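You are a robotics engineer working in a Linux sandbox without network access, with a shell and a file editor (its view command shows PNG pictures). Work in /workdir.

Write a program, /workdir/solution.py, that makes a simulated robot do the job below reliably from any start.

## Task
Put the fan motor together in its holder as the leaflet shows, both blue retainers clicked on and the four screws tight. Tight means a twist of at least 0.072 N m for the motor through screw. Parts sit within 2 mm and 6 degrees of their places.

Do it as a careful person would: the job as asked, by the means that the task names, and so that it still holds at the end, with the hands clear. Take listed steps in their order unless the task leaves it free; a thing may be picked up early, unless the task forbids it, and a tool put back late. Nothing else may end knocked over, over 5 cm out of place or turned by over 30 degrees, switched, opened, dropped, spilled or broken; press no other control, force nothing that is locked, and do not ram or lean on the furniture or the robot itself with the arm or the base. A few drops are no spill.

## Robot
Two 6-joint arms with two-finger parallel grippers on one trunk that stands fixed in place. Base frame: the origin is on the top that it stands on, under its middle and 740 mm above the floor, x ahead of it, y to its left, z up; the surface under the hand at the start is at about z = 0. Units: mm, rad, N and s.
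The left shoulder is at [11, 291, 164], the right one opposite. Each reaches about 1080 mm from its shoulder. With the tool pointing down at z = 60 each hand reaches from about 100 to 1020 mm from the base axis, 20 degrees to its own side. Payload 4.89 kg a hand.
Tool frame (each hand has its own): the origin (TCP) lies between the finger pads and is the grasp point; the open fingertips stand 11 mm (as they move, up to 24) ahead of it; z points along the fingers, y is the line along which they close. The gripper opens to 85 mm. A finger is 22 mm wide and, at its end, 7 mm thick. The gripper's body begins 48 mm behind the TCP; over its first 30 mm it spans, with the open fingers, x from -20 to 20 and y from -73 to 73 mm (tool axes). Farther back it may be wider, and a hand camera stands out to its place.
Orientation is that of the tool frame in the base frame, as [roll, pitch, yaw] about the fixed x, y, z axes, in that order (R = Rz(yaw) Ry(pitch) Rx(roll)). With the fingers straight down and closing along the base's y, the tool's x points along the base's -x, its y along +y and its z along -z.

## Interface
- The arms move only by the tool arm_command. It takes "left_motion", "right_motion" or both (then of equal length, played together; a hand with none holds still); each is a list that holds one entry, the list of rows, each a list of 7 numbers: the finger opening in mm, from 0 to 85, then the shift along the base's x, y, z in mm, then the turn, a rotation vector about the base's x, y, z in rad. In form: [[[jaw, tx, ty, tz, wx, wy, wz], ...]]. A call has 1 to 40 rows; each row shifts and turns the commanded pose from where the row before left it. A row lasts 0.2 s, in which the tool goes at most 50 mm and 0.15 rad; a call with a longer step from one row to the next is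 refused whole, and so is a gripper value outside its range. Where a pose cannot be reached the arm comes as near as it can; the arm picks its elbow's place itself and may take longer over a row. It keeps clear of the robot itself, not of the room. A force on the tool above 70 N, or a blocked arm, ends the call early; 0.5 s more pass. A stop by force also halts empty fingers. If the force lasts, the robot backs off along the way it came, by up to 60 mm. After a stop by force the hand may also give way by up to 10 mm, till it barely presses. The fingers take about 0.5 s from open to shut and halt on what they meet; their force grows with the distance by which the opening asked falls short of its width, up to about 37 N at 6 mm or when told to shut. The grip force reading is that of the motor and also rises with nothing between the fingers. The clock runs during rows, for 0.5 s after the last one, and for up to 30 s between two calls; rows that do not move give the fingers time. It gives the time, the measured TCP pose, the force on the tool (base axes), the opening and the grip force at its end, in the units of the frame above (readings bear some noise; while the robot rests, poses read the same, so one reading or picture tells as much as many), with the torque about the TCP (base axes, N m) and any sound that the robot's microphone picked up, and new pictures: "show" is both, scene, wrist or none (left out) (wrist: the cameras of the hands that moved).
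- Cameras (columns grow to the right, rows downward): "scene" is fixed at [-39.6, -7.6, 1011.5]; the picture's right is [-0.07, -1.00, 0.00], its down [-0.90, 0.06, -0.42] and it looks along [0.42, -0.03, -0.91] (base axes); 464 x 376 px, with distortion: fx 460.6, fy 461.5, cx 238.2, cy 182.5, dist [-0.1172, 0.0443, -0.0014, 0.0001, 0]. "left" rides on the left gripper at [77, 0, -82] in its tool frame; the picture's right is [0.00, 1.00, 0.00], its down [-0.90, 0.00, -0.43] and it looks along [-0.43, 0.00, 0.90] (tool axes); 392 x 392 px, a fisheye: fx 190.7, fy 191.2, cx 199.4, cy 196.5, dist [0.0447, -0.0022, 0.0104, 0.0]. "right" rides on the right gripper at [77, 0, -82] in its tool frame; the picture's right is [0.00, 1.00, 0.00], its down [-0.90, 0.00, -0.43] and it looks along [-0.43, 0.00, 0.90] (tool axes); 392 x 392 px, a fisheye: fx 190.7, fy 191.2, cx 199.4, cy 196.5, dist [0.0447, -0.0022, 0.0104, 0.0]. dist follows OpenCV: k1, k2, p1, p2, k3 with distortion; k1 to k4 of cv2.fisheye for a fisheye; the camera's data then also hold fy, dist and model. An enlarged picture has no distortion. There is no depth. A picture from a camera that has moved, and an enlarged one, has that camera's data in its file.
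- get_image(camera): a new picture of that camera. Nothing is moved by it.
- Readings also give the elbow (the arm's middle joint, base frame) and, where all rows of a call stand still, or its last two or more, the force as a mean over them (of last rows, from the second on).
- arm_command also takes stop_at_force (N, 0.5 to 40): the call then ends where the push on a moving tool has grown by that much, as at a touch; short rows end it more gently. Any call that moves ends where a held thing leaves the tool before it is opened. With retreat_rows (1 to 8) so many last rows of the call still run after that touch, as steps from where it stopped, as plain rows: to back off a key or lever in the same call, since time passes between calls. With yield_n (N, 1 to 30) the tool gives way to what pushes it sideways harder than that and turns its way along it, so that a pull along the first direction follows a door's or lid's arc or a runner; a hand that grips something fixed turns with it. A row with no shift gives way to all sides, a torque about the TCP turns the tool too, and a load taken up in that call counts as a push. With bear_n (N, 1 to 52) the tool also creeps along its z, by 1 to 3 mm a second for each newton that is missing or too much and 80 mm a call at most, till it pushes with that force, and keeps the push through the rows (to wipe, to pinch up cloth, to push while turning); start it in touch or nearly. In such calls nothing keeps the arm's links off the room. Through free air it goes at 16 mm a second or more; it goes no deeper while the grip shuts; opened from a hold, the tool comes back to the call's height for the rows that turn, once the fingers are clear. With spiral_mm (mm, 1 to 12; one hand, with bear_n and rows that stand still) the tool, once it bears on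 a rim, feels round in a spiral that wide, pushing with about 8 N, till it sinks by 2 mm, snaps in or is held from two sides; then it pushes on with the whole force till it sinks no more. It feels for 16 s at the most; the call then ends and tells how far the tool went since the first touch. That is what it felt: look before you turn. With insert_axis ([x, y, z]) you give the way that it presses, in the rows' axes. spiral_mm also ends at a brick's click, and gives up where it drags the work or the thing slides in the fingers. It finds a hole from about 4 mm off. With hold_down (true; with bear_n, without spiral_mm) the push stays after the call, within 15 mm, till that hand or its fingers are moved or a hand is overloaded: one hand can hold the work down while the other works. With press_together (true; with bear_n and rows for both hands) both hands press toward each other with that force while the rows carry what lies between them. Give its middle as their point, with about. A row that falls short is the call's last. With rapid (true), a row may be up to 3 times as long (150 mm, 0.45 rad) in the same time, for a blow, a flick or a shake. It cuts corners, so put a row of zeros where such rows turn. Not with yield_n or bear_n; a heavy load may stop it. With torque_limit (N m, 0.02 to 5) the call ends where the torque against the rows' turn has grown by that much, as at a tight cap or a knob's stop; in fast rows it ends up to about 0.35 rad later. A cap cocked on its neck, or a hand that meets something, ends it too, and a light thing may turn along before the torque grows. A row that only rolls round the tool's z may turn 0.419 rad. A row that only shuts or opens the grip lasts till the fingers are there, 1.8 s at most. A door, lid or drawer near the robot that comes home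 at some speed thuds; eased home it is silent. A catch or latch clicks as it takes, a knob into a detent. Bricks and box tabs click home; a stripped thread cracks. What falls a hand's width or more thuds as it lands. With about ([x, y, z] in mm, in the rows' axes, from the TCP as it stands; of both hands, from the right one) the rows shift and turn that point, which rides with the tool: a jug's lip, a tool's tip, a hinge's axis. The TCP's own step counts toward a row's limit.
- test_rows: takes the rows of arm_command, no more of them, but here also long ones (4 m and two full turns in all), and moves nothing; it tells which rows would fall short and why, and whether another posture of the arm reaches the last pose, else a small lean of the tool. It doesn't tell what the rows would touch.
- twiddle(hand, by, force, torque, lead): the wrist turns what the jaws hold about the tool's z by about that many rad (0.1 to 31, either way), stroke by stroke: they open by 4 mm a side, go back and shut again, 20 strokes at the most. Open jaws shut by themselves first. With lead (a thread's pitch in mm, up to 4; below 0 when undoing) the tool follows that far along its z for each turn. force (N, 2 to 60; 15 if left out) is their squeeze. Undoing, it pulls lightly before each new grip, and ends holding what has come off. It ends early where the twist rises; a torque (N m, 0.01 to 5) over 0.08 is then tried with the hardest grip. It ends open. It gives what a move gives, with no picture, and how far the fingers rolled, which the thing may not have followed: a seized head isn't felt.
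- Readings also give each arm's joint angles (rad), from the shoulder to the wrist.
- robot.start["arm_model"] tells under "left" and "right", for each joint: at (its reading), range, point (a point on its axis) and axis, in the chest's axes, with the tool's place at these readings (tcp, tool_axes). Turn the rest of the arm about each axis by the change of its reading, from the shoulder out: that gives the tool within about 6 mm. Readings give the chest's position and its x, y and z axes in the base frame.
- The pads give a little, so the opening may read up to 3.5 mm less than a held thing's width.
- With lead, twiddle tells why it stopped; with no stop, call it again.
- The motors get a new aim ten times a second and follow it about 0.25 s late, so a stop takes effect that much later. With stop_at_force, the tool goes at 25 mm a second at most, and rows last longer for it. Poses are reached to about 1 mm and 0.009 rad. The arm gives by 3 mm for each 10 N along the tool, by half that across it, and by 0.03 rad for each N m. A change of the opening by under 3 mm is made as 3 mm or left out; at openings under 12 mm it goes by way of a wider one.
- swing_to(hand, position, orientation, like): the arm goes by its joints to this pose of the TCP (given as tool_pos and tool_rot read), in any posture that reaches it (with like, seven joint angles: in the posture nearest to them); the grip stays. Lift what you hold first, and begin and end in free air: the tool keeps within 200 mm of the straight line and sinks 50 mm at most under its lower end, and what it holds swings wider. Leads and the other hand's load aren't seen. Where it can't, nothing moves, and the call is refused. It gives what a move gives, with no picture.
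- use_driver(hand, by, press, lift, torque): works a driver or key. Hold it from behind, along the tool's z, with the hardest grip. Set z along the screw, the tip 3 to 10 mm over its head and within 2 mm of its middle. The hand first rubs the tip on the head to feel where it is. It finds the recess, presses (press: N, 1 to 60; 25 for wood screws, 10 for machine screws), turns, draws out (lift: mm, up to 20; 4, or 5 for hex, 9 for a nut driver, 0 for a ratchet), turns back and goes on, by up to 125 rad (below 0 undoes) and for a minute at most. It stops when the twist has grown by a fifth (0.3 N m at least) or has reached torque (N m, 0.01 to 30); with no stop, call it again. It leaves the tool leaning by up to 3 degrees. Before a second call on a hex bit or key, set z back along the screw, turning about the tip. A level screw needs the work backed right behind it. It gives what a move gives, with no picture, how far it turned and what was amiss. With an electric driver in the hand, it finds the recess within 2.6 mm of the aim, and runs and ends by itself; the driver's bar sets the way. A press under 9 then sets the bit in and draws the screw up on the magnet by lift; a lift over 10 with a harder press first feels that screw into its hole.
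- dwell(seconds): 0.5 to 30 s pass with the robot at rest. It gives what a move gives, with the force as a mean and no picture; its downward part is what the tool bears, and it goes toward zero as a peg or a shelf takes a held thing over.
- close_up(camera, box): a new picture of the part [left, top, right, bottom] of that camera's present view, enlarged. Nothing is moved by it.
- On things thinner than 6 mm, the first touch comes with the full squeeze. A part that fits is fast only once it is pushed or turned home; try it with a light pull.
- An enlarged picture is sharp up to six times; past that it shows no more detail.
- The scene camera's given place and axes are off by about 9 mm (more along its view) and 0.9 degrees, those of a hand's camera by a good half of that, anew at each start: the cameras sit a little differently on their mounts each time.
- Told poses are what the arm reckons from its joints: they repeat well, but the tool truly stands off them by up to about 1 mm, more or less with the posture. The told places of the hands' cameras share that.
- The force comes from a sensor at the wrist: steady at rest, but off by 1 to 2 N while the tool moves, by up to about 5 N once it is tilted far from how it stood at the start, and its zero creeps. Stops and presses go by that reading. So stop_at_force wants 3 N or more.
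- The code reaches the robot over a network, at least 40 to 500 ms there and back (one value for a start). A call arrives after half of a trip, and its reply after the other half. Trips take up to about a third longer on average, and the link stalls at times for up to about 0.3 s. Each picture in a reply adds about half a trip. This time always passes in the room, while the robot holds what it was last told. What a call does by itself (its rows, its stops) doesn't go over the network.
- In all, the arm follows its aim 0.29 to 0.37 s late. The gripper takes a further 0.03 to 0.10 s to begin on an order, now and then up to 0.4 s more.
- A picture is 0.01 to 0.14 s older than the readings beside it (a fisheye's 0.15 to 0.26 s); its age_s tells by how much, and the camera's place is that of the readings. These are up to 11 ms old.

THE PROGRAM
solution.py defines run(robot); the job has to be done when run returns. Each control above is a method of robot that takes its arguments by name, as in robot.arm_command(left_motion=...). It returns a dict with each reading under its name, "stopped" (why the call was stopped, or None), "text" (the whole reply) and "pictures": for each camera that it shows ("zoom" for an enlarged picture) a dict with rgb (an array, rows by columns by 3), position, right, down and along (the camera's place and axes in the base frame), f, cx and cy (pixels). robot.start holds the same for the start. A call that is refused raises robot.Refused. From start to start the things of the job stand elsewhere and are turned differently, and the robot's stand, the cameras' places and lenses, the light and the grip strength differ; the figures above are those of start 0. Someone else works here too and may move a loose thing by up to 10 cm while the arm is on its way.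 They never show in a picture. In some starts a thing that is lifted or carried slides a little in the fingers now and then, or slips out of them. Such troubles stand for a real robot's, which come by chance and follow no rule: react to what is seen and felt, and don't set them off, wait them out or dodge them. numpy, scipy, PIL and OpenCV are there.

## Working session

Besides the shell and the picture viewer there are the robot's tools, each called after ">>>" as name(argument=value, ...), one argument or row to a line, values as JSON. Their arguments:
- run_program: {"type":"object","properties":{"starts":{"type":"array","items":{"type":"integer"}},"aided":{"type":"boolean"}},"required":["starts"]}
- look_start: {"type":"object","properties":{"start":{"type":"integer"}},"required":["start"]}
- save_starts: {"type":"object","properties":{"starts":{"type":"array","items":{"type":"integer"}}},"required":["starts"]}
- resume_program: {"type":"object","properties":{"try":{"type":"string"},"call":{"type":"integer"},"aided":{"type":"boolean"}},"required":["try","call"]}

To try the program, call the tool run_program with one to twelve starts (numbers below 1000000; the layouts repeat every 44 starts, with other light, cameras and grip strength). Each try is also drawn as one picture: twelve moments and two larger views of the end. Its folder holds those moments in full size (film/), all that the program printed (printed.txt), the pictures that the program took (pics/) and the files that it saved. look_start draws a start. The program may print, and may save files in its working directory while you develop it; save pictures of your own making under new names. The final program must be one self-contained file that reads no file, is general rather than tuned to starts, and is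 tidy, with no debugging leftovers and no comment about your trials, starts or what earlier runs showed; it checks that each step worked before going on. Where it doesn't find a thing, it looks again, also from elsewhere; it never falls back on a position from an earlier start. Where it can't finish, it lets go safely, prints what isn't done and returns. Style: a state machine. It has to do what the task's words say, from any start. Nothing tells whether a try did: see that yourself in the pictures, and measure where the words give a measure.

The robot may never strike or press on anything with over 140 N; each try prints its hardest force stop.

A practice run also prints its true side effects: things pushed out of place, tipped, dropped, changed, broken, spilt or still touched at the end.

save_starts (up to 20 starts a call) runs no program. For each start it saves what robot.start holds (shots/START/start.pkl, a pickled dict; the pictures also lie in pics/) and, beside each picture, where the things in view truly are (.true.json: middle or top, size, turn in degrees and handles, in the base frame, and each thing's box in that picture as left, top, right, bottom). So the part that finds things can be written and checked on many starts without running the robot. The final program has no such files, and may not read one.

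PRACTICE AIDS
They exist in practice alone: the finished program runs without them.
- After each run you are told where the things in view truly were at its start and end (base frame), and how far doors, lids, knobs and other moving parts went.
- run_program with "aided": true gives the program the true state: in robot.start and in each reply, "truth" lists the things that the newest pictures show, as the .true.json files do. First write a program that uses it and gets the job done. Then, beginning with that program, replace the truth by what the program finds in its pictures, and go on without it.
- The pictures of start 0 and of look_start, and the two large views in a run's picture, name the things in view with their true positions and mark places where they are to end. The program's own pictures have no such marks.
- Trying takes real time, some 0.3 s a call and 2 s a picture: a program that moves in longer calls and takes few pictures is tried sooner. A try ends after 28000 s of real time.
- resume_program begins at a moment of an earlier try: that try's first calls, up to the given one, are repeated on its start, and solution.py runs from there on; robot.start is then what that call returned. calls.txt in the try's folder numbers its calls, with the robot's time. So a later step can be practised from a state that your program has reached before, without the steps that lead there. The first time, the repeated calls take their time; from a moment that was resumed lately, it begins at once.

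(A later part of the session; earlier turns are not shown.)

```bash
cd /workdir && cat src/c_things.py
```

```text
# ---------------------------------------------------------------- the things of the job
# A thing's frame has its origin in the middle of its foot and z along its axis.

@dataclass
class Grip:
    """How a part is taken: its width, the heights on its axis at which the pads may begin, how far
    they reach past that, the angles between the fingers and the axis in which it can be fitted,
    the opening asked, the room left between the fingers while they come down, how much farther
    the pads may reach when it is only put aside, how much more of a heavy shaft they must cover,
    how far it gives, and the step between the yaws that suit it."""
    width: float
    heights: tuple
    depth: float
    angles: tuple = (0.0,)
    squeeze: float = 0.0
    spare: float = 9.0
    deeper: float = 0.0
    beyond: float = 0.0
    give: float = 2.6
    yaw_step: float = PI / 12


@dataclass
class Solid:
    """A box about z or, with no half_y, a tube. With corner there are four, that far out on x and y."""
    half_x: float
    half_y: float
    bottom: float
    top: float
    bore: float = -np.inf
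    corner: float = 0.0

    def distance(self, points):
        level, z = np.abs(points[..., :2]) - self.corner, points[..., 2:]
        if self.half_y:
            level = level - (self.half_x, self.half_y)
        else:
            radius = np.linalg.norm(level, axis=-1, keepdims=True)
            level = np.maximum(radius - self.half_x, self.bore - radius)
        out = np.concatenate([level, np.maximum(self.bottom - z, z - self.top)], -1)
        return np.linalg.norm(np.maximum(out, 0), axis=-1) + np.minimum(out.max(-1), 0)

    def points(self):
        x, y = self.half_x + self.corner, (self.half_y or self.half_x) + self.corner
        return grid(np.linspace(-x, x, 3 + int(x / 7)), np.linspace(-y, y, 3 + int(y / 7)),
                    np.linspace(self.bottom, self.top, 2 + int((self.top - self.bottom) / 20)))


def tube(radius, bottom, top, **options):
    return Solid(radius, 0, bottom, top, **options)


@dataclass(eq=False)
class Kind:
    """A sort of thing. solids: what it fills; period: its symmetry about z (0: round); tint: bounds
    on its redness, yellowness and brightness against the table; rests: the (tilt, height of its
    origin) in which it may lie, the usual ones first; head: what shows of it when it stands in a
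    hole. A thing without a grip stays where it is."""
    name: str
    shape: Shape
    solids: list
    period: float = 0.0
    tint: tuple = ((-9, -9, -9), (9, 9, 9))
    grip: Grip = None
    rests: tuple = ((0.0, 0.0),)
    usual: int = 1
    head: Shape = None

    def __post_init__(self):
        self.points = np.vstack([solid.points() for solid in self.solids])
        self.radius, self.height = self.points[:, :2].max(), self.points[:, 2].max()
        self.span = np.hypot(self.radius, self.radius if self.period else self.height / 2)


@dataclass(eq=False)
class Thing:
    kind: Kind
    pose: np.ndarray
    score: float = 1.0

    @property
    def middle(self):
        return apply(self.pose, [0, 0, self.kind.height / 2])

    @property
    def bottom(self):
        return apply(self.pose, self.kind.points)[:, 2].min()

    @property
    def top(self):
        return apply(self.pose, self.kind.points)[:, 2].max()

    @property
    def upright(self):
        return tilt_of(self.pose) < 0.05

    @property
    def seated(self):
        """Whether it is a long thing that stands in a hole."""
        return self.upright and self.kind.head is not None

    def distance(self, points):
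        """How far the points are from the thing (below 0 inside)."""
        points = apply(inverse(self.pose), points)
        return np.min([solid.distance(points) for solid in self.kind.solids], 0)


def ring_kind(name, shape, tint, grip, tilts=(0, 90, 20, 40, 60)):
    radius, height = shape.profile.max(0)
    rests = [(t, radius * np.sin(t) + height * max(-np.cos(t), 0)) for t in np.radians(tilts)]
    grip = replace(grip, deeper=grip.heights[0] - grip.depth - 0.5)
    return Kind(name, shape, [tube(radius, 0, height)], 0.0, tint, grip, rests)


def shield(top, *edges):
    """An end shield: the edges of a quarter of it, and its bearing cup, whose rim is at top."""
    cup = [(4.75, top - 15), (15, top - 15), (15, top - 0.45), (14.55, top), (13.2, top),
           (12.5, top - 0.8), (12.5, top - 5), (5.7, top - 5), (4.75, top - 5.9)]
    slot = rectangle(4, 11, top - 10.9, (23, 0))
    return Shape(fourfold(slot, *edges), profile=cup, hidden=[cup[k] for k in (0, 1, 3, 5, 6)])


HOLES = 24.5 * np.array([[1, 1], [-1, -1], [-1, 1], [1, -1]])
WOOD = ((0.15, 0.25, -1.2), (1.1, 1.3, 9))
GREY = ((-0.2, -0.2, -9), (0.3, 0.3, 9))
SLANTS = tuple(np.radians([45, 60, 30]))

HOLDER = Kind(    # a camera that is not yet calibrated sees it too high or too low
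    "holder", block(55, 55, 30, circle(5.85, 30, n=32), fourfold(circle(3.6, 30.2, (49, 49)))),
    [Solid(55, 55, 0, 31), Solid(44, 44, 0, 35)], PI / 2, WOOD,
    rests=[(0.0, z) for z in (0, 8, -8, 16, -16, 24, -24)], usual=7)
SCREW_BLOCK = Kind("screw block", block(15, 62, 32), [Solid(15, 62, 0, 32)], PI, WOOD)
ROTOR_STAND = Kind("rotor stand", block(28, 28, 40, circle(4.3, 40)), [Solid(28, 28, 0, 40)], PI / 2, WOOD)
IN_STAND = [(0, 92), (12, 92), (25, 124), (24.9, 226), (0, 226)]    # the orange driver, which hides part of it
DRIVER_STAND = Kind(
    "driver stand", Shape(rectangle(35, 53, 69.5), profile=IN_STAND, hidden=IN_STAND,
                          skin=np.vstack([circle(15, 226.5), circle(25.5, 150)])),
    [Solid(35, 53, 0, 70)], PI, ((0.58, 0.25, -9), (9, 9, 9)))
BATTEN = Kind("batten", block(45, 5.5, 9), [Solid(45, 5.5, 0, 9)], PI, WOOD)
SHEET = [(-5, -210, 110), (-5, -210, 4), (-5, 210, 4), (-5, 210, 110)]
LEAFLET = Kind("leaflet", Shape(*map(line, SHEET, SHEET[1:]), skin=line((-5, -200, 8), (-5, 200, 8))),
               [Solid(5, 212, 0, 324), Solid(20, 212, 70, 324)], 2 * PI, ((0.06, 0.06, -9), (9, 9, 9)),
               rests=[(np.radians(35), 0.0)])
POST = Kind("camera post", None, [tube(110, 0, 100), tube(40, 0, 1000)])
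ARM_BASE = Kind("arm's base", None, [tube(98, 0, 210)])
WALL = Kind("wall", None, [Solid(65, 700, 0, 1000)])
WALLS = [posed([480, 0, 0]), posed([0, 675, 0], PI / 2), posed([0, -675, 0], PI / 2)]    # from the holder

REAR_SHIELD = Kind(
    "rear end shield",
    shield(15, line([34, -16, 4.1], [34, 16, 4.1]), circle(5.9, 29.7, HOLES[0]), circle(2.35, 29.3, HOLES[0])),
    [Solid(34, 34, 0, 4.5), tube(15, 0, 10), tube(15, 0, 15, bore=12.5), tube(6, 0, 34, corner=24.5)],
    PI / 2, GREY, Grip(29, (15,), 8.5))
FRONT_SHIELD = Kind(
    "front end shield", shield(35, line([34, -28, 24.1], [34, 28, 24.1]), circle(2.75, 24.1, HOLES[0])),
    [Solid(34, 34, 0, 24.5), tube(15, 0, 30), tube(15, 0, 35, bore=12.5)],
    PI / 2, GREY, Grip(29, (35,), 8.5))
WINDING = [(19.5, 31), (28, 31), (28, 37), (25.5, 41), (22, 41), (19.5, 37)]
STATOR = Kind(
    "stator", Shape(fourfold(line([31, -26, 30.6], [31, 26, 30.6]), circle(2.8, 30.6, HOLES[0])),
                    profile=WINDING, hidden=WINDING, skin=circle(24, 41.5)),
    [Solid(31, 31, 0, 31), tube(28, 0, 42, bore=19)], PI / 2, ((0.4, 0.2, -9), (9, 9, 9)), Grip(62, (31,), 14, spare=12, yaw_step=PI / 2))
SHAFT = [(0, 0), (2.7, 0), (4, 1.4), (4, 51.6), (15.8, 51.6), (17, 53.1), (17, 71.7), (15.8, 73.2),
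         (4, 73.2), (4, 154.6), (2.7, 156), (0, 156)]
ROTOR = Kind(
    "rotor", Shape(profile=SHAFT, hidden=[SHAFT[k] for k in (1, 3, 4, 7, 8, 10)]),
    [tube(4, 0, 156), tube(17, 51.5, 73.5)], 0.0, GREY,
    Grip(8, (114, 106, 122), 12, SLANTS, spare=16, beyond=12),
    [(PI / 2, 17), (np.radians(98.5), 27.2), (np.radians(77), 4),
     *((tilt, 4 * np.sin(tilt)) for tilt in np.radians([7, 20, 35, 50, 65]))], usual=2,
    head=Shape(profile=[(0, 135), (4, 135), *SHAFT[-3:]], hidden=[(4, 135)]))
SCREW_HEAD = [(4.5, 47.7), (4.5, 50.4), (3.3, 52), (0, 52)]
SCREW = Kind(
    "screw", Shape(profile=[(0, 0), (1.5, 0), (2.1, 0.6), (2.1, 47.7), *SCREW_HEAD]),
    [tube(2.1, 0, 52), tube(4.5, 47.7, 52)], 0.0, GREY, Grip(8.8, (52,), 8, (0.0, *SLANTS)),
    [(np.radians(87.2), 2.1)], head=Shape(profile=[(0, 47.7), *SCREW_HEAD]))
PATCH = [(-21.1, y, z) for y, z in ((13.2, 124.8), (13.2, 189.5), (-13.2, 189.5), (-13.2, 124.8))]
LABEL = np.vstack([line(a, b, 16) for a, b in zip(PATCH, PATCH[1:] + PATCH[:1])])
CROSS = fourfold(line([1.1, 1.1, 220], [5, 1.1, 220], 5), line([1.1, -1.1, 220], [5, -1.1, 220], 5))
BODY = [(3.1, 86), (12, 92), (21, 118), (20.9, 220), (0, 220)]
DRIVER = Kind(
    "driver", Shape(LABEL, profile=[(0, 0), (0.5, 0), (2.5, 5), (2.5, 19), (3.1, 19), *BODY],
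                    hidden=[(2.5, 19), (3.1, 19), *BODY]),
    [tube(3.2, 0, 86), tube(22, 86, 220)], 2 * PI, grip=Grip(42, (220,), 42, spare=18, yaw_step=2 * PI),
    head=Shape(LABEL, CROSS, skin=CROSS))
CAP = [(13, 0), (15, 0), (15, 9.05), (14.55, 9.5), (10.5, 9.5), (10.5, 10.6), (10.1, 11), (8.9, 11),
       (8.5, 10.4), (8.5, 9.5), (5.5, 9.5), (4.75, 8.7), (4.75, 8), (5.3, 7.5), (13, 7.5)]
RETAINER = ring_kind("retainer", Shape(profile=CAP, hidden=[CAP[k] for k in (3, 4, 6, 7, 9, 10)]),
                     ((-9, -9, -9), (0.06, -0.03, 9)), Grip(29.7, (9.5,), 6.5),
                     (0, 90, 180, 20, 40, 60, 160, 135))
BUSH = ring_kind("bush", ring(4.25, 7, 12, 0.9, 0.45), ((0.15, 0.3, -1.5), (0.9, 9, 0.3)), Grip(14, (12,), 5.7))
FELT = ring_kind("felt ring", ring(7.4, 12, 10, 0.8, 0.45), ((0.05, 0.25, -0.5), (0.4, 9, 9)),
                 Grip(23.3, (10,), 3.8, squeeze=23, give=4.5))
WASHER = ring_kind("washer", ring(4.3, 8, 4, 0.8, 0.4), ((0.35, -0.2, -9), (9, 0.3, 9)),
                   Grip(16, (4,), 3.5, squeeze=13, spare=7))
SLEEVE = ring_kind("sleeve", ring(4.3, 7, 10, 0.8, 0.4), ((-0.2, -0.2, -9), (0.25, 0.22, -0.15)),
                   Grip(13.8, (10,), 5))

SEATS = {DRIVER_STAND: (DRIVER, [posed([0, 0, 6], -PI / 2)]),
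         SCREW_BLOCK: (SCREW, [posed([0, y, 4]) for y in (45, 15, -15, -45)])}
FIXTURES = [DRIVER_STAND, SCREW_BLOCK, ROTOR_STAND, BATTEN]
LOOSE = [STATOR, FRONT_SHIELD, REAR_SHIELD, ROTOR, RETAINER, FELT, WASHER, BUSH, SLEEVE, SCREW]


def resting_poses(kind, rests, scale):
    """The ways the kind may lie, each with its middle over the origin."""
    poses = []
    for tilt, z in rests:
        sweep = kind.span * (1 if kind.period else np.sin(tilt)) if kind.grip else 0
        period = kind.period if tilt == 0 else 2 * PI
        for yaw in np.arange(0, period, min(3.2 * scale / sweep, 0.5)) if sweep else [0.0]:
            pose = posed([0, 0, z], yaw, tilt)
            poses.append(shifted(pose, -at(Thing(kind, pose).middle, 0)))
    return poses


def looseness(kind, pose):
    """How far a thing that lies about like pose may be off it: along x, y, z, then about them."""
    if not kind.grip:
        return 3, 3, 0, 0, 0, 0.01
    if tilt_of(pose) < 0.01:
        return 3, 3, 0, 0, 0, 0.1 * bool(kind.period)
    return 3, 3, 0.3, 0.02, 0.02, 0.1


def spot(picture, kind, centre, half, rests, count=1):
    """The likeliest things of the kind whose middle is within half of centre."""
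    scale = max(min(kind.span / 24, 1.8), min(picture.pixel_size(at(centre, 0)), 0.8))
    poses = [shifted(pose, at(centre, 0)) for pose in resting_poses(kind, rests, scale)]
    things = []
    for score, pose in search(picture, kind.shape, poses, half + scale, scale, count):
        if score > 0.25:
            reach = 2 * scale
            if kind is ROTOR:    # the shine on its shaft misleads a fit that begins far off
                middle = posed(Thing(kind, pose).middle)
                swung = [nudged(pose, [0, 0, 0, 0, 0, yaw], middle) for yaw in np.linspace(-0.05, 0.05, 9)]
                (score, pose), reach = search(picture, kind.shape, swung, 6, 0.7)[0], 1.2
            pose, share = fit([picture], kind.shape, pose, looseness(kind, pose), reach)
            tint = picture.tint(kind.shape, pose)
            if ((tint > kind.tint[0]) & (tint < kind.tint[1])).all():
                things.append(Thing(kind, pose, (score + share) / 2))
    return things


def right_way_round(pictures, pose):
    """The rotor looks much the same end for end about its core, but for the end of its long shaft."""
    return max((pose, pose @ posed([0, 0, 124.8], 0, PI)),
               key=lambda pose: max(rate(p, ROTOR.head, pose, np.eye(4)[None], 2)[0] for p in pictures))


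def locate(pictures, kind, centre, half, floors):
    """The things of the kind that two pictures show within half of centre, lying in any way on or
    near one of the floors; the likeliest first."""
    things = []
    for (picture, other), (tilt, z), floor in itertools.product(
            itertools.permutations(pictures), kind.rests, floors):
        for thing in spot(picture, kind, centre, half, [(tilt, z + floor)]):
            if kind is ROTOR:
                thing.pose = right_way_round(pictures, thing.pose)
            ray = unit(picture.eye - thing.middle)
            moves = np.array([posed(ray * step) for step in np.arange(-12, 12.1, 0.75)])
            rates = rate(other, kind.shape, thing.pose, moves, min(kind.span / 24, 2))
            spread = (3, 3, 3, 0.15, 0.15, 0.15) if tilt and kind.grip else (3, 3, 3, 0, 0, 0.1 * bool(kind.period))
            pose, share = fit(pictures, kind.shape, moves[rates.argmax()] @ thing.pose, spread, 2.0)
            if not tilt and (pose[2, 3] < 3 or not kind.grip):
                pose, share = fit(pictures, kind.shape, posed(at(pose[:3, 3], 0), yaw_of(pose)), looseness(kind, pose))
            things.append(Thing(kind, pose, (thing.score + rates.max() + share) / 3))
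    things = [thing for thing in things if thing.bottom > -4]
    return sorted(things, key=lambda thing: -thing.score - 0.05 * thing.upright)


def measure(pictures, kind, pose, half, spread):
    """The thing that stands within half of pose, turned about the same way."""
    shape = kind.head if kind.head and tilt_of(pose) < 0.05 else kind.shape
    scale = max(min(kind.radius / 20, 1.0), pictures[0].pixel_size(apply(pose, shape.middle)))
    score, pose = search(pictures[0], shape, [pose], half, scale)[0]
    pose, share = fit(pictures, shape, pose, spread, 3 * scale)
    return Thing(kind, pose, (score + share) / 2)


def follow(picture, held):
    """The held thing as the picture shows it: where it was, or slid along the pads."""
    kind, tool = held.kind, picture.tool
    pads = tool @ posed([0, 0, fingertip(picture.opening) - kind.grip.depth / 2])
    spread = 1.5, 0.5, 0.2, 0.01, 0.02 * (kind.height > 45), 0.03 * bool(kind.period)
    pose, share = fit([picture], kind.shape, held.pose, spread, 2.0, pads)
    slides = grid(np.arange(-9, 9.1, 0.3), [0], np.arange(-6, 9.1, 0.3) if kind.span > 30 else [0])
    moves, far = np.array([posed(tool[:3, :3] @ slide) for slide in slides]), np.abs(slides).max(1) > 1.3
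    shape = kind.head if kind in (SCREW, DRIVER) else kind.shape
    rates, start = max(((rate(picture, shape, start, moves, 0.25), start) for start in (pose, held.pose)),
                       key=lambda pair: pair[0].max())
    if rates[far].max() > rates[~far].max() + 0.1:
        pose, share = fit([picture], kind.shape, moves[rates.argmax()] @ start, spread, 1.0, pads)
    return Thing(kind, pose, share)
```

```bash
cd /workdir && (OMP_NUM_THREADS=1 timeout 500 python dev/plan.py 16 > /tmp/p16.txt 2>&1 & OMP_NUM_THREADS=1 timeout 500 python dev/plan.py 8 0 > /tmp/p8.txt 2>&1; wait; tail -n 30 /tmp/p16.txt /tmp/p8.txt | cut -c1-200)
```

```text
==> /tmp/p16.txt <==
16 (0, 0) h=[320.  75.] t=59 rows=3273 ['post(-1, 400, -450)']

==> /tmp/p8.txt <==
8 (0, 0) h=[320. -25.] t=70 rows=3675 ['NUDGE washer [ 351. -317.    7.] to [ 323. -345.    7.]']
0 (0, 0) h=[320. -25.] t=72 rows=3295 ['IND retainer x-3 l-45 r[ 156. -300.]']
```

>>> run_program(
  starts=[52,56,9,60,96,134,137,142,146,151],
  aided=true,
)

```text
start 52: the program ran to its end; ended at 3961 s after 1779 calls; force stops 0; side effects: none; picture: runs/029_start52/film.png
truly, at the start (base frame, mm): rear end shield middle [376.0, 124.0, 17.0], turned -37.0 degrees; wound stator middle [252.0, -139.0, 21.0], turned -16.0 degrees; front end shield middle [426.0, 307.0, 18.0], turned -120.0 degrees; motor rotor middle [215.0, 215.0, 17.0], turned 66.0 degrees; black spacer sleeve middle [316.0, -198.0, 5.0], turned 95.0 degrees; oil felt ring middle [304.0, -271.0, 5.0], turned 92.0 degrees; bronze bush middle [353.0, -249.0, 6.0], turned -58.0 degrees; red thrust washer middle [224.0, -220.0, 2.0], turned -124.0 degrees; oil felt ring middle [128.0, -137.0, 5.0], turned -81.0 degrees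; bronze bush middle [440.0, 38.0, 6.0], turned -107.0 degrees; red thrust washer middle [351.0, -317.0, 7.0], turned -95.0 degrees; blue bearing retainer middle [299.0, -378.0, 5.0], turned -24.0 degrees; blue bearing retainer middle [433.0, -81.0, 5.0], turned 154.0 degrees; motor through screw middle [410.0, -190.0, 30.0], turned -90.0 degrees; motor through screw middle [410.0, -220.0, 30.0], turned -90.0 degrees; motor through screw middle [410.0, -250.0, 30.0], turned -90.0 degrees
truly, at the end (base frame, mm): 
pick: the front end shield is no longer where it was seen
pick: the felt ring is not where the fingers took it
place: the retainer slipped out of the left hand
confirm: the retainer does not sit in its place
pick: the retainer is no longer where it was seen
find: no retainer is to be seen
pick: neither hand can get at the retainer
pick: the retainer is no longer where it was seen
find: no retainer is to be seen
pick: the retainer is no longer where it was seen
find: no retainer is to be seen
pick: the retainer is no longer where it was seen
find: no retainer is to be seen
not done: retainer

start 56: the program ran to its end; ended at 1890 s after 822 calls; force stops 0; side effects: none; picture: runs/029_start56/film.png
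truly, at the start (base frame, mm): rear end shield middle [442.0, 62.0, 17.0], turned -169.0 degrees; wound stator middle [183.0, 59.0, 21.0], turned -21.0 degrees; front end shield middle [536.0, 292.0, 18.0], turned -34.0 degrees; motor rotor middle [321.0, 76.0, 17.0], turned -97.0 degrees; black spacer sleeve middle [358.0, 133.0, 5.0], turned 8.0 degrees; oil felt ring middle [430.0, -115.0, 5.0], turned -74.0 degrees; bronze bush middle [261.0, -258.0, 6.0], turned -100.0 degrees; red thrust washer middle [166.0, -258.0, 2.0], turned -122.0 degrees; oil felt ring middle [292.0, -158.0, 5.0], turned 43.0 degrees; bronze bush middle [461.0, -25.0, 6.0], turned 24.0 degrees; red thrust washer middle [301.0, -245.0, 2.0], turned -87.0 degrees; blue bearing retainer middle [218.0, -299.0, 5.0], turned -67.0 degrees; blue bearing retainer middle [519.0, -298.0, 5.0], turned 127.0 degrees; motor through screw middle [410.0, -190.0, 30.0], turned -90.0 degrees; motor through screw middle [410.0, -220.0, 30.0], turned -90.0 degrees; motor through screw middle [410.0, -250.0, 30.0], turned -90.0 degrees
truly, at the end (base frame, mm): rear end shield middle [320.0, -25.0, 47.0], turned 180.0 degrees; wound stator middle [320.0, -25.0, 70.0], turned 0.0 degrees; front end shield middle [321.0, -25.0, 93.0], turned -1.0 degrees; motor rotor middle [320.0, -26.0, 86.0], turned -17.0 degrees; black spacer sleeve middle [321.0, -25.0, 86.0], turned -14.0 degrees; oil felt ring middle [321.0, -26.0, 111.0], turned -90.0 degrees; bronze bush middle [321.0, -26.0, 112.0], turned -86.0 degrees; oil felt ring middle [320.0, -25.0, 45.0], turned 44.0 degrees; bronze bush middle [320.0, -25.0, 46.0], turned 22.0 degrees; red thrust washer middle [321.0, -25.0, 56.0], turned -92.0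 degrees; blue bearing retainer middle [321.0, -25.0, 116.0], turned -95.0 degrees; blue bearing retainer middle [320.0, -25.0, 51.0], turned 123.0 degrees; motor through screw middle [296.0, -1.0, 78.0], turned 6.0 degrees; motor through screw middle [344.0, -50.0, 78.0], turned -175.0 degrees; motor through screw middle [345.0, -1.0, 78.0], turned 21.0 degrees; motor through screw middle [295.0, -50.0, 78.0], turned -169.0 degrees
pick: the felt ring is not where the fingers took it

start 9: the program ran to its end; ended at 1594 s after 840 calls; force stops 0; side effects: none; picture: runs/029_start9/film.png
truly, at the start (base frame, mm): rear end shield middle [469.0, -98.0, 17.0], turned 127.0 degrees; wound stator middle [473.0, 150.0, 21.0], turned -17.0 degrees; front end shield middle [222.0, 137.0, 18.0], turned -74.0 degrees; motor rotor middle [318.0, 284.0, 17.0], turned 98.0 degrees; black spacer sleeve middle [262.0, -142.0, 5.0], turned -64.0 degrees; oil felt ring middle [117.0, -239.0, 5.0], turned -179.0 degrees; bronze bush middle [405.0, 30.0, 6.0], turned -124.0 degrees; red thrust washer middle [236.0, -353.0, 2.0], turned -70.0 degrees; oil felt ring middle [381.0, 100.0, 5.0], turned 69.0 degrees; bronze bush middle [357.0, -225.0, 6.0], turned 92.0 degrees; red thrust washer middle [282.0, -229.0, 2.0], turned -64.0 degrees; blue bearing retainer middle [497.0, -186.0, 5.0], turned -6.0 degrees; motor through screw middle [410.0, -190.0, 30.0], turned -90.0 degrees; motor through screw middle [410.0, -220.0, 30.0], turned -90.0 degrees; motor through screw middle [410.0, -250.0, 30.0], turned -90.0 degrees; motor through screw middle [410.0, -280.0, 30.0], turned -90.0 degrees
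truly, at the end (base frame, mm): rear end shield middle [320.0, -25.0, 47.0], turned 90.0 degrees; wound stator middle [320.0, -24.0, 70.0], turned 0.0 degrees; front end shield middle [320.0, -24.0, 93.0], turned -90.0 degrees; motor rotor middle [320.0, -25.0, 86.0], turned 45.0 degrees; black spacer sleeve middle [320.0, -25.0, 86.0], turned -63.0 degrees; bronze bush middle [320.0, -25.0, 46.0], turned -122.0 degrees; red thrust washer middle [320.0, -25.0, 93.0], turned -104.0 degrees; oil felt ring middle [320.0, -24.0, 45.0], turned 57.0 degrees; bronze bush middle [320.0, -25.0, 112.0], turned 77.0 degrees; red thrust washer middle [320.0, -24.0, 56.0], turned -63.0 degrees; blue bearing retainer middle [320.0, -25.0, 51.0], turned -36.0 degrees; blue bearing retainer middle [320.0, -24.0, 116.0], turned -67.0 degrees; motor through screw middle [296.0, 0.0, 78.0], turned -9.0 degrees; motor through screw middle [345.0, -49.0, 78.0], turned -170.0 degrees; motor through screw middle [345.0, 0.0, 78.0], turned 22.0 degrees; motor through screw middle [296.0, -49.0, 78.0], turned -163.0 degrees
pick: the felt ring is not where the fingers took it
pick: the felt ring is no longer where it was seen

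start 60: the program ran to its end; ended at 1667 s after 800 calls; force stops 0; side effects: none; picture: runs/029_start60/film.png
truly, at the start (base frame, mm): rear end shield middle [141.0, 42.0, 17.0], turned -178.0 degrees; wound stator middle [475.0, 383.0, 21.0], turned 154.0 degrees; front end shield middle [277.0, 393.0, 18.0], turned 107.0 degrees; motor rotor middle [427.0, 61.0, 17.0], turned 155.0 degrees; black spacer sleeve middle [480.0, -79.0, 5.0], turned -84.0 degrees; oil felt ring middle [296.0, -153.0, 5.0], turned -146.0 degrees; bronze bush middle [299.0, -292.0, 6.0], turned -79.0 degrees; red thrust washer middle [205.0, -162.0, 2.0], turned -125.0 degrees; oil felt ring middle [157.0, -94.0, 5.0], turned 4.0 degrees; bronze bush middle [173.0, -48.0, 6.0], turned 63.0 degrees; red thrust washer middle [269.0, -240.0, 2.0], turned -112.0 degrees; blue bearing retainer middle [326.0, -43.0, 5.0], turned -76.0 degrees; blue bearing retainer middle [271.0, -49.0, 5.0], turned 48.0 degrees; motor through screw middle [410.0, -90.0, 30.0], turned -90.0 degrees; motor through screw middle [410.0, -120.0, 30.0], turned -90.0 degrees; motor through screw middle [410.0, -150.0, 30.0], turned -90.0 degrees
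truly, at the end (base frame, mm): rear end shield middle [320.0, 75.0, 47.0], turned 180.0 degrees; wound stator middle [320.0, 75.0, 70.0], turned 179.0 degrees; front end shield middle [320.0, 76.0, 93.0], turned 89.0 degrees; motor rotor middle [321.0, 75.0, 86.0], turned 86.0 degrees; oil felt ring middle [320.0, 76.0, 111.0], turned -129.0 degrees; bronze bush middle [321.0, 76.0, 112.0], turned -81.0 degrees; red thrust washer middle [320.0, 75.0, 56.0], turned -130.0 degrees; oil felt ring middle [320.0, 75.0, 45.0], turned 16.0 degrees; bronze bush middle [320.0, 75.0, 46.0], turned 25.0 degrees; red thrust washer middle [321.0, 75.0, 93.0], turned -105.0 degrees; blue bearing retainer middle [320.0, 76.0, 116.0], turned -76.0 degrees; blue bearing retainer middle [320.0, 75.0, 51.0], turned 48.0 degrees; motor through screw middle [296.0, 100.0, 78.0], turned 2.0 degrees; motor through screw middle [345.0, 51.0, 78.0], turned -169.0 degrees; motor through screw middle [296.0, 51.0, 78.0], turned -117.0 degrees; motor through screw middle [345.0, 100.0, 78.0], turned 83.0 degrees

start 96: the program ran to its end; ended at 1639 s after 793 calls; force stops 0; side effects: none; picture: runs/029_start96/film.png
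truly, at the start (base frame, mm): rear end shield middle [376.0, 124.0, 17.0], turned -37.0 degrees; wound stator middle [252.0, -139.0, 21.0], turned -16.0 degrees; front end shield middle [426.0, 306.0, 18.0], turned -120.0 degrees; motor rotor middle [215.0, 215.0, 17.0], turned 66.0 degrees; black spacer sleeve middle [316.0, -198.0, 5.0], turned 95.0 degrees; oil felt ring middle [304.0, -271.0, 5.0], turned 92.0 degrees; bronze bush middle [352.0, -249.0, 6.0], turned -58.0 degrees; red thrust washer middle [224.0, -220.0, 2.0], turned -124.0 degrees; oil felt ring middle [128.0, -137.0, 5.0], turned -81.0 degrees; bronze bush middle [440.0, 38.0, 6.0], turned -107.0 degrees; red thrust washer middle [351.0, -317.0, 7.0], turned -95.0 degrees; blue bearing retainer middle [299.0, -378.0, 5.0], turned -24.0 degrees; blue bearing retainer middle [433.0, -81.0, 5.0], turned 154.0 degrees; motor through screw middle [410.0, -190.0, 30.0], turned -90.0 degrees; motor through screw middle [410.0, -220.0, 30.0], turned -90.0 degrees; motor through screw middle [410.0, -250.0, 30.0], turned -90.0 degrees
truly, at the end (base frame, mm): rear end shield middle [320.0, -25.0, 47.0], turned 0.0 degrees; wound stator middle [320.0, -25.0, 70.0], turned 1.0 degrees; front end shield middle [320.0, -25.0, 93.0], turned -89.0 degrees; motor rotor middle [320.0, -25.0, 86.0], turned 45.0 degrees; bronze bush middle [320.0, -25.0, 112.0], turned -93.0 degrees; blue bearing retainer middle [320.0, -25.0, 116.0], turned -23.0 degrees; blue bearing retainer middle [320.0, -25.0, 51.0], turned 170.0 degrees; motor through screw middle [295.0, -1.0, 78.0], turned -18.0 degrees; motor through screw middle [345.0, -49.0, 78.0], turned -173.0 degrees; motor through screw middle [344.0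, 0.0, 78.0], turned 10.0 degrees; motor through screw middle [296.0, -50.0, 78.0], turned -164.0 degrees; electric cross screwdriver middle [419.0, -383.0, 159.0], turned -90.0 degrees

start 134: the program ran to its end; ended at 1718 s after 852 calls; force stops 0; side effects: none; picture: runs/029_start134/film.png
truly, at the start (base frame, mm): rear end shield middle [321.0, 284.0, 17.0], turned 6.0 degrees; wound stator middle [371.0, 106.0, 21.0], turned -25.0 degrees; front end shield middle [168.0, 215.0, 18.0], turned 22.0 degrees; motor rotor middle [164.0, 67.0, 17.0], turned 146.0 degrees; black spacer sleeve middle [430.0, 21.0, 5.0], turned -120.0 degrees; oil felt ring middle [303.0, -439.0, 5.0], turned 153.0 degrees; bronze bush middle [511.0, 42.0, 6.0], turned -6.0 degrees; red thrust washer middle [348.0, -252.0, 2.0], turned -116.0 degrees; oil felt ring middle [485.0, 114.0, 5.0], turned -44.0 degrees; bronze bush middle [421.0, -95.0, 6.0], turned 99.0 degrees; red thrust washer middle [300.0, -245.0, 2.0], turned -79.0 degrees; blue bearing retainer middle [501.0, -142.0, 5.0], turned -173.0 degrees; blue bearing retainer middle [182.0, -345.0, 5.0], turned -103.0 degrees; motor through screw middle [410.0, -190.0, 30.0], turned -90.0 degrees; motor through screw middle [410.0, -220.0, 30.0], turned -90.0 degrees; motor through screw middle [410.0, -250.0, 30.0], turned -90.0 degrees
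truly, at the end (base frame, mm): rear end shield middle [320.0, -25.0, 47.0], turned 0.0 degrees; wound stator middle [320.0, -24.0, 70.0], turned 0.0 degrees; front end shield middle [320.0, -24.0, 93.0], turned 0.0 degrees; motor rotor middle [320.0, -24.0, 86.0], turned 45.0 degrees; black spacer sleeve middle [320.0, -24.0, 86.0], turned -74.0 degrees; bronze bush middle [320.0, -24.0, 112.0], turned -6.0 degrees; red thrust washer middle [319.0, -24.0, 56.0], turned -118.0 degrees; oil felt ring middle [320.0, -24.0, 45.0], turned -39.0 degrees; bronze bush middle [320.0, -24.0, 46.0], turned 95.0 degrees; red thrust washer middle [320.0, -24.0, 93.0], turned -80.0 degrees; blue bearing retainer middle [320.0, -25.0, 51.0], turned 157.0 degrees; blue bearing retainer middle [320.0, -24.0, 116.0], turned -44.0 degrees; motor through screw middle [344.0, 0.0, 78.0], turned -86.0 degrees; motor through screw middle [295.0, -49.0, 78.0], turned -116.0 degrees; motor through screw middle [295.0, 0.0, 78.0], turned -14.0 degrees; motor through screw middle [344.0, -49.0, 78.0], turned -176.0 degrees
pick: the stator is no longer where it was seen

start 137: the program ran to its end; ended at 1456 s after 758 calls; force stops 0; side effects: none; picture: runs/029_start137/film.png
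truly, at the start (base frame, mm): rear end shield middle [471.0, 64.0, 17.0], turned -171.0 degrees; wound stator middle [140.0, 76.0, 21.0], turned -131.0 degrees; front end shield middle [240.0, 332.0, 18.0], turned 3.0 degrees; motor rotor middle [456.0, 174.0, 17.0], turned 73.0 degrees; black spacer sleeve middle [431.0, -34.0, 5.0], turned 94.0 degrees; oil felt ring middle [196.0, -33.0, 5.0], turned 10.0 degrees; bronze bush middle [295.0, -59.0, 6.0], turned 2.0 degrees; red thrust washer middle [200.0, -93.0, 2.0], turned -87.0 degrees; oil felt ring middle [311.0, 265.0, 5.0], turned -133.0 degrees; bronze bush middle [247.0, -286.0, 6.0], turned -68.0 degrees; red thrust washer middle [207.0, -154.0, 2.0], turned -65.0 degrees; blue bearing retainer middle [252.0, 200.0, 5.0], turned -96.0 degrees; blue bearing retainer middle [241.0, 32.0, 5.0], turned 52.0 degrees; motor through screw middle [410.0, -90.0, 30.0], turned -90.0 degrees; motor through screw middle [410.0, -120.0, 30.0], turned -90.0 degrees; motor through screw middle [410.0, -150.0, 30.0], turned -90.0 degrees
truly, at the end (base frame, mm): rear end shield middle [320.0, 75.0, 47.0], turned 180.0 degrees; wound stator middle [320.0, 76.0, 70.0], turned -90.0 degrees; front end shield middle [321.0, 75.0, 93.0], turned 0.0 degrees; motor rotor middle [320.0, 75.0, 86.0], turned 92.0 degrees; black spacer sleeve middle [320.0, 75.0, 86.0], turned 149.0 degrees; bronze bush middle [320.0, 76.0, 46.0], turned 0.0 degrees; oil felt ring middle [320.0, 75.0, 45.0], turned -128.0 degrees; bronze bush middle [320.0, 75.0, 112.0], turned -23.0 degrees; blue bearing retainer middle [321.0, 75.0, 116.0], turned -96.0 degrees; blue bearing retainer middle [320.0, 75.0, 51.0], turned 51.0 degrees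; motor through screw middle [295.0, 100.0, 78.0], turned -19.0 degrees; motor through screw middle [344.0, 51.0, 78.0], turned -164.0 degrees; motor through screw middle [344.0, 100.0, 78.0], turned -139.0 degrees; motor through screw middle [295.0, 51.0, 78.0], turned -138.0 degrees; electric cross screwdriver middle [419.0, -284.0, 159.0], turned -90.0 degrees

start 142: the program ran to its end; ended at 1554 s after 780 calls; force stops 0; side effects: none; picture: runs/029_start142/film.png
truly, at the start (base frame, mm): rear end shield middle [130.0, -9.0, 17.0], turned 78.0 degrees; wound stator middle [324.0, 61.0, 21.0], turned 54.0 degrees; front end shield middle [316.0, 186.0, 18.0], turned 15.0 degrees; motor rotor middle [460.0, -81.0, 17.0], turned -142.0 degrees; black spacer sleeve middle [464.0, -207.0, 5.0], turned 72.0 degrees; oil felt ring middle [228.0, -55.0, 5.0], turned -141.0 degrees; bronze bush middle [244.0, 32.0, 6.0], turned -77.0 degrees; red thrust washer middle [288.0, -406.0, 2.0], turned -83.0 degrees; oil felt ring middle [148.0, -100.0, 5.0], turned 17.0 degrees; bronze bush middle [277.0, -272.0, 6.0], turned -124.0 degrees; red thrust washer middle [345.0, -291.0, 2.0], turned -68.0 degrees; blue bearing retainer middle [94.0, -250.0, 5.0], turned -148.0 degrees; blue bearing retainer middle [234.0, -193.0, 5.0], turned -148.0 degrees; motor through screw middle [410.0, -240.0, 30.0], turned -90.0 degrees; motor through screw middle [410.0, -270.0, 30.0], turned -90.0 degrees; motor through screw middle [410.0, -300.0, 30.0], turned -90.0 degrees
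truly, at the end (base frame, mm): rear end shield middle [320.0, -75.0, 47.0], turned 90.0 degrees; wound stator middle [320.0, -75.0, 70.0], turned 89.0 degrees; front end shield middle [320.0, -75.0, 93.0], turned -1.0 degrees; motor rotor middle [320.0, -75.0, 86.0], turned -132.0 degrees; black spacer sleeve middle [320.0, -75.0, 86.0], turned 90.0 degrees; oil felt ring middle [320.0, -75.0, 45.0], turned -134.0 degrees; bronze bush middle [320.0, -75.0, 46.0], turned -78.0 degrees; red thrust washer middle [321.0, -75.0, 93.0], turned -67.0 degrees; bronze bush middle [321.0, -74.0, 112.0], turned -125.0 degrees; red thrust washer middle [320.0, -74.0, 56.0], turned -24.0 degrees; blue bearing retainer middle [320.0, -75.0, 116.0], turned -163.0 degrees; blue bearing retainer middle [320.0, -75.0, 51.0], turned -148.0 degrees; motor through screw middle [295.0, -99.0, 78.0], turned -161.0 degrees; motor through screw middle [344.0, -50.0, 78.0], turned 2.0 degrees; motor through screw middle [295.0, -50.0, 78.0], turned -4.0 degrees; motor through screw middle [344.0, -99.0, 78.0], turned -166.0 degrees
place: the screw is not where the fingers took it

start 146: the program ran to its end; ended at 1783 s after 888 calls; force stops 0; side effects: none; picture: runs/029_start146/film.png
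truly, at the start (base frame, mm): rear end shield middle [238.0, -53.0, 17.0], turned 21.0 degrees; wound stator middle [431.0, 205.0, 21.0], turned 84.0 degrees; front end shield middle [113.0, 121.0, 18.0], turned -10.0 degrees; motor rotor middle [482.0, 296.0, 17.0], turned 104.0 degrees; black spacer sleeve middle [473.0, 30.0, 5.0], turned -50.0 degrees; oil felt ring middle [250.0, 186.0, 5.0], turned -123.0 degrees; bronze bush middle [464.0, -185.0, 6.0], turned 77.0 degrees; red thrust washer middle [348.0, -139.0, 2.0], turned -95.0 degrees; oil felt ring middle [491.0, -54.0, 5.0], turned -175.0 degrees; bronze bush middle [306.0, 270.0, 6.0], turned 111.0 degrees; red thrust washer middle [297.0, -249.0, 2.0], turned -96.0 degrees; blue bearing retainer middle [385.0, -21.0, 5.0], turned 31.0 degrees; blue bearing retainer middle [263.0, -293.0, 5.0], turned -175.0 degrees; motor through screw middle [410.0, -90.0, 30.0], turned -90.0 degrees; motor through screw middle [410.0, -120.0, 30.0], turned -90.0 degrees; motor through screw middle [410.0, -150.0, 30.0], turned -90.0 degrees
truly, at the end (base frame, mm): rear end shield middle [320.0, 75.0, 47.0], turned -1.0 degrees; wound stator middle [320.0, 75.0, 70.0], turned 89.0 degrees; front end shield middle [319.0, 75.0, 93.0], turned -1.0 degrees; motor rotor middle [320.0, 75.0, 86.0], turned 62.0 degrees; black spacer sleeve middle [320.0, 75.0, 86.0], turned -10.0 degrees; oil felt ring middle [320.0, 75.0, 45.0], turned -124.0 degrees; bronze bush middle [319.0, 74.0, 112.0], turned 48.0 degrees; red thrust washer middle [319.0, 75.0, 56.0], turned -83.0 degrees; oil felt ring middle [320.0, 75.0, 111.0], turned 180.0 degrees; bronze bush middle [320.0, 75.0, 46.0], turned 109.0 degrees; red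 thrust washer middle [319.0, 75.0, 93.0], turned -93.0 degrees; blue bearing retainer middle [320.0, 75.0, 51.0], turned 60.0 degrees; blue bearing retainer middle [319.0, 75.0, 116.0], turned -162.0 degrees; motor through screw middle [296.0, 100.0, 78.0], turned -6.0 degrees; motor through screw middle [344.0, 50.0, 78.0], turned -178.0 degrees; motor through screw middle [295.0, 51.0, 78.0], turned -115.0 degrees
pick: the rotor slipped out of the left hand
pick: the felt ring is not where the fingers took it
pick: the felt ring is no longer where it was seen
place: the retainer slipped out of the left hand
confirm: the retainer does not sit in its place

start 151: the program ran to its end; ended at 2650 s after 1332 calls; force stops 0; side effects: none; picture: runs/029_start151/film.png
truly, at the start (base frame, mm): rear end shield middle [170.0, 5.0, 17.0], turned -172.0 degrees; wound stator middle [280.0, 258.0, 21.0], turned 70.0 degrees; front end shield middle [273.0, 402.0, 18.0], turned 136.0 degrees; motor rotor middle [469.0, 56.0, 17.0], turned -19.0 degrees; black spacer sleeve middle [424.0, -49.0, 5.0], turned -87.0 degrees; oil felt ring middle [214.0, 167.0, 5.0], turned 125.0 degrees; bronze bush middle [339.0, 190.0, 6.0], turned -107.0 degrees; red thrust washer middle [188.0, -153.0, 2.0], turned -77.0 degrees; oil felt ring middle [496.0, -139.0, 5.0], turned -46.0 degrees; bronze bush middle [290.0, -250.0, 6.0], turned -84.0 degrees; red thrust washer middle [323.0, -246.0, 2.0], turned -100.0 degrees; blue bearing retainer middle [519.0, -270.0, 5.0], turned 24.0 degrees; blue bearing retainer middle [329.0, -69.0, 5.0], turned 44.0 degrees; motor through screw middle [410.0, -90.0, 30.0], turned -90.0 degrees; motor through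 screw middle [410.0, -120.0, 30.0], turned -90.0 degrees; motor through screw middle [410.0, -150.0, 30.0], turned -90.0 degrees
truly, at the end (base frame, mm): rear end shield middle [320.0, 75.0, 47.0], turned 180.0 degrees; wound stator middle [319.0, 76.0, 70.0], turned 90.0 degrees; front end shield middle [319.0, 76.0, 93.0], turned 180.0 degrees; motor rotor middle [319.0, 76.0, 86.0], turned -1.0 degrees; black spacer sleeve middle [319.0, 76.0, 86.0], turned -87.0 degrees; oil felt ring middle [320.0, 76.0, 45.0], turned 123.0 degrees; bronze bush middle [319.0, 76.0, 46.0], turned -109.0 degrees; red thrust washer middle [319.0, 76.0, 56.0], turned -78.0 degrees; oil felt ring middle [319.0, 76.0, 111.0], turned -46.0 degrees; bronze bush middle [319.0, 76.0, 112.0], turned -85.0 degrees; red thrust washer middle [319.0, 76.0, 93.0], turned -100.0 degrees; blue bearing retainer middle [319.0, 76.0, 116.0], turned 69.0 degrees; blue bearing retainer middle [320.0, 75.0, 51.0], turned 44.0 degrees; motor through screw middle [295.0, 100.0, 78.0], turned -9.0 degrees; motor through screw middle [344.0, 51.0, 78.0], turned -170.0 degrees; motor through screw middle [295.0, 51.0, 78.0], turned -115.0 degrees
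find: no retainer is to be seen
find: no retainer is to be seen
```

```bash
cd /workdir && cat dev/g.sh dev/f.sh lg; grep -n "PRINT\|== STATE" runs/029_start52/log.txt | tail -n 70 | cut -c1-150
```

```text
#!/bin/sh
# g.sh RUN from to [width] : compact log with moves
cd /workdir
W=400 ./lg $1 $2 $3 a | grep -v "  test\|nominal\|measure\|not done" | sed "s/    \. arm//; s/  */ /g; s/{'stop_at_force': \(.\)}/s\1/; s/^ *\([0-9]*\) [0-9.]* /\1 /; s/ foot \[[^]]*\] mid / /; s/ z \[[^]]*\] d=/ d=/; s/\.[0-9]*\([] ]\)/\1/g" | cut -c1-${4:-150}
#!/bin/sh
# f.sh RUN PATTERN before after [width] [nth]
cd /workdir
n=$(grep "$2" runs/$1/log.txt | sed -n "${6:-1}p" | awk '{print $1}'); echo "# $1"
W=400 ./lg $1 $((n-$3)) $((n+$4)) a | grep -v "STATE\|measure\|nominal" | sed "s/    \. arm//; s/  */ /g; s/{'stop_at_force': \(.\)}/s\1/; s/^ *\([0-9]*\) [0-9.]* /\1 /; s/ foot \[[^]]*\] mid / /" | cut -c1-${5:-150}
#!/bin/sh
# lg run from to [all]
if [ -n "$4" ]; then awk -v a=$2 -v b=$3 '$1>=a && $1<=b' /workdir/runs/$1/log.txt | cut -c1-${W:-190}
else awk -v a=$2 -v b=$3 '$1>=a && $1<=b' /workdir/runs/$1/log.txt | grep -v "   \. \|  test \|nominal\|not done" | cut -c1-${W:-190}; fi
652: 722 1581.4 == STATE PICK 13 screw cpu 104
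666: 732 1601.6 == STATE PLACE 13 screw cpu 106
678: 743 1632.4 == STATE CONFIRM 13 screw cpu 106
683: 749 1641.7 == STATE FIND 14 driver cpu 106
684: 749 1641.7 == STATE PICK 14 driver cpu 106
698: 760 1673.5 == STATE TIGHTEN 14 driver cpu 107
710: 771 1720.7 == STATE TIGHTEN 14 driver cpu 107
724: 783 1770.5 == STATE TIGHTEN 14 driver cpu 108
738: 795 1815.8 == STATE TIGHTEN 14 driver cpu 108
752: 807 1861.5 == STATE TIGHTEN 14 driver cpu 108
753: 807 1861.5 == STATE PLACE 14 driver cpu 108
765: 817 1888.9 == STATE CONFIRM 14 driver cpu 109
770: 823 1898.5 == STATE FIND 15 bush cpu 109
775: 829 1911.3 == STATE PICK 15 bush cpu 109
789: 841 1941.6 == STATE PLACE 15 bush cpu 112
805: 855 1974.2 == STATE CONFIRM 15 bush cpu 112
810: 861 1983.8 == STATE FIND 16 felt ring cpu 112
811: 861 1983.8 == STATE PICK 16 felt ring cpu 112
826: 873 2014.7 PRINT pick: the felt ring is not where the fingers took it
827: 873 2014.7 == STATE RECOVER 16 felt ring cpu 115
829: 874 2017.0 == STATE FIND 16 felt ring cpu 115
830: 874 2017.0 == STATE PICK 16 felt ring cpu 115
843: 884 2035.5 == STATE PLACE 16 felt ring cpu 117
858: 898 2064.3 == STATE CONFIRM 16 felt ring cpu 117
863: 904 2073.9 == STATE FIND 17 retainer cpu 118
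868: 910 2084.1 == STATE PICK 17 retainer cpu 118
882: 922 2122.1 == STATE PLACE 17 retainer cpu 124
885: 926 2130.5 PRINT place: the retainer slipped out of the left hand
886: 926 2130.5 == STATE RECOVER 17 retainer cpu 124
888: 927 2132.0 == STATE CONFIRM 17 retainer cpu 124
898: 941 2160.0 PRINT confirm: the retainer does not sit in its place
899: 941 2160.0 == STATE RECOVER 17 retainer cpu 142
901: 942 2178.7 == STATE FIND 17 retainer cpu 142
917: 984 2246.7 == STATE PICK 17 retainer cpu 144
940:1005 2296.1 == STATE PUT_ASIDE 17 retainer cpu 151
947:1012 2320.6 == STATE PICK 17 retainer cpu 155
953:1018 2331.2 PRINT pick: the retainer is no longer where it was seen
954:1018 2331.2 == STATE RECOVER 17 retainer cpu 156
956:1019 2333.9 == STATE FIND 17 retainer cpu 156
996:1167 2635.6 PRINT find: no retainer is to be seen
997:1167 2635.6 == STATE RECOVER 17 retainer cpu 265
999:1168 2657.0 == STATE FIND 17 retainer cpu 265
1014:1208 2715.2 == STATE PICK 17 retainer cpu 268
1021:1214 2727.5 PRINT pick: neither hand can get at the retainer
1022:1214 2727.5 == STATE RECOVER 17 retainer cpu 270
1024:1215 2730.9 == STATE FIND 17 retainer cpu 270
1029:1221 2742.1 == STATE PICK 17 retainer cpu 270
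1030:1221 2742.1 == STATE NUDGE 17 retainer cpu 271
1041:1236 2788.8 == STATE FIND 17 retainer cpu 274
1046:1242 2800.6 == STATE PICK 17 retainer cpu 274
1052:1248 2814.4 PRINT pick: the retainer is no longer where it was seen
1053:1248 2814.4 == STATE RECOVER 17 retainer cpu 276
1055:1249 2817.2 == STATE FIND 17 retainer cpu 276
1095:1397 3125.8 PRINT find: no retainer is to be seen
1096:1397 3125.8 == STATE RECOVER 17 retainer cpu 400
1098:1398 3149.5 == STATE FIND 17 retainer cpu 400
1113:1438 3208.3 == STATE PICK 17 retainer cpu 403
1119:1444 3222.5 PRINT pick: the retainer is no longer where it was seen
1120:1444 3222.5 == STATE RECOVER 17 retainer cpu 406
1122:1445 3225.4 == STATE FIND 17 retainer cpu 406
1158:1587 3528.9 PRINT find: no retainer is to be seen
1159:1587 3528.9 == STATE RECOVER 17 retainer cpu 539
1161:1588 3554.4 == STATE FIND 17 retainer cpu 539
1176:1628 3613.3 == STATE PICK 17 retainer cpu 542
1182:1634 3627.8 PRINT pick: the retainer is no longer where it was seen
1183:1634 3627.8 == STATE RECOVER 17 retainer cpu 545
1185:1635 3630.8 == STATE FIND 17 retainer cpu 545
1221:1777 3931.5 PRINT find: no retainer is to be seen
1222:1777 3931.5 == STATE FINISH 17 retainer cpu 673
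1223:1777 3931.5 PRINT not done: retainer
```

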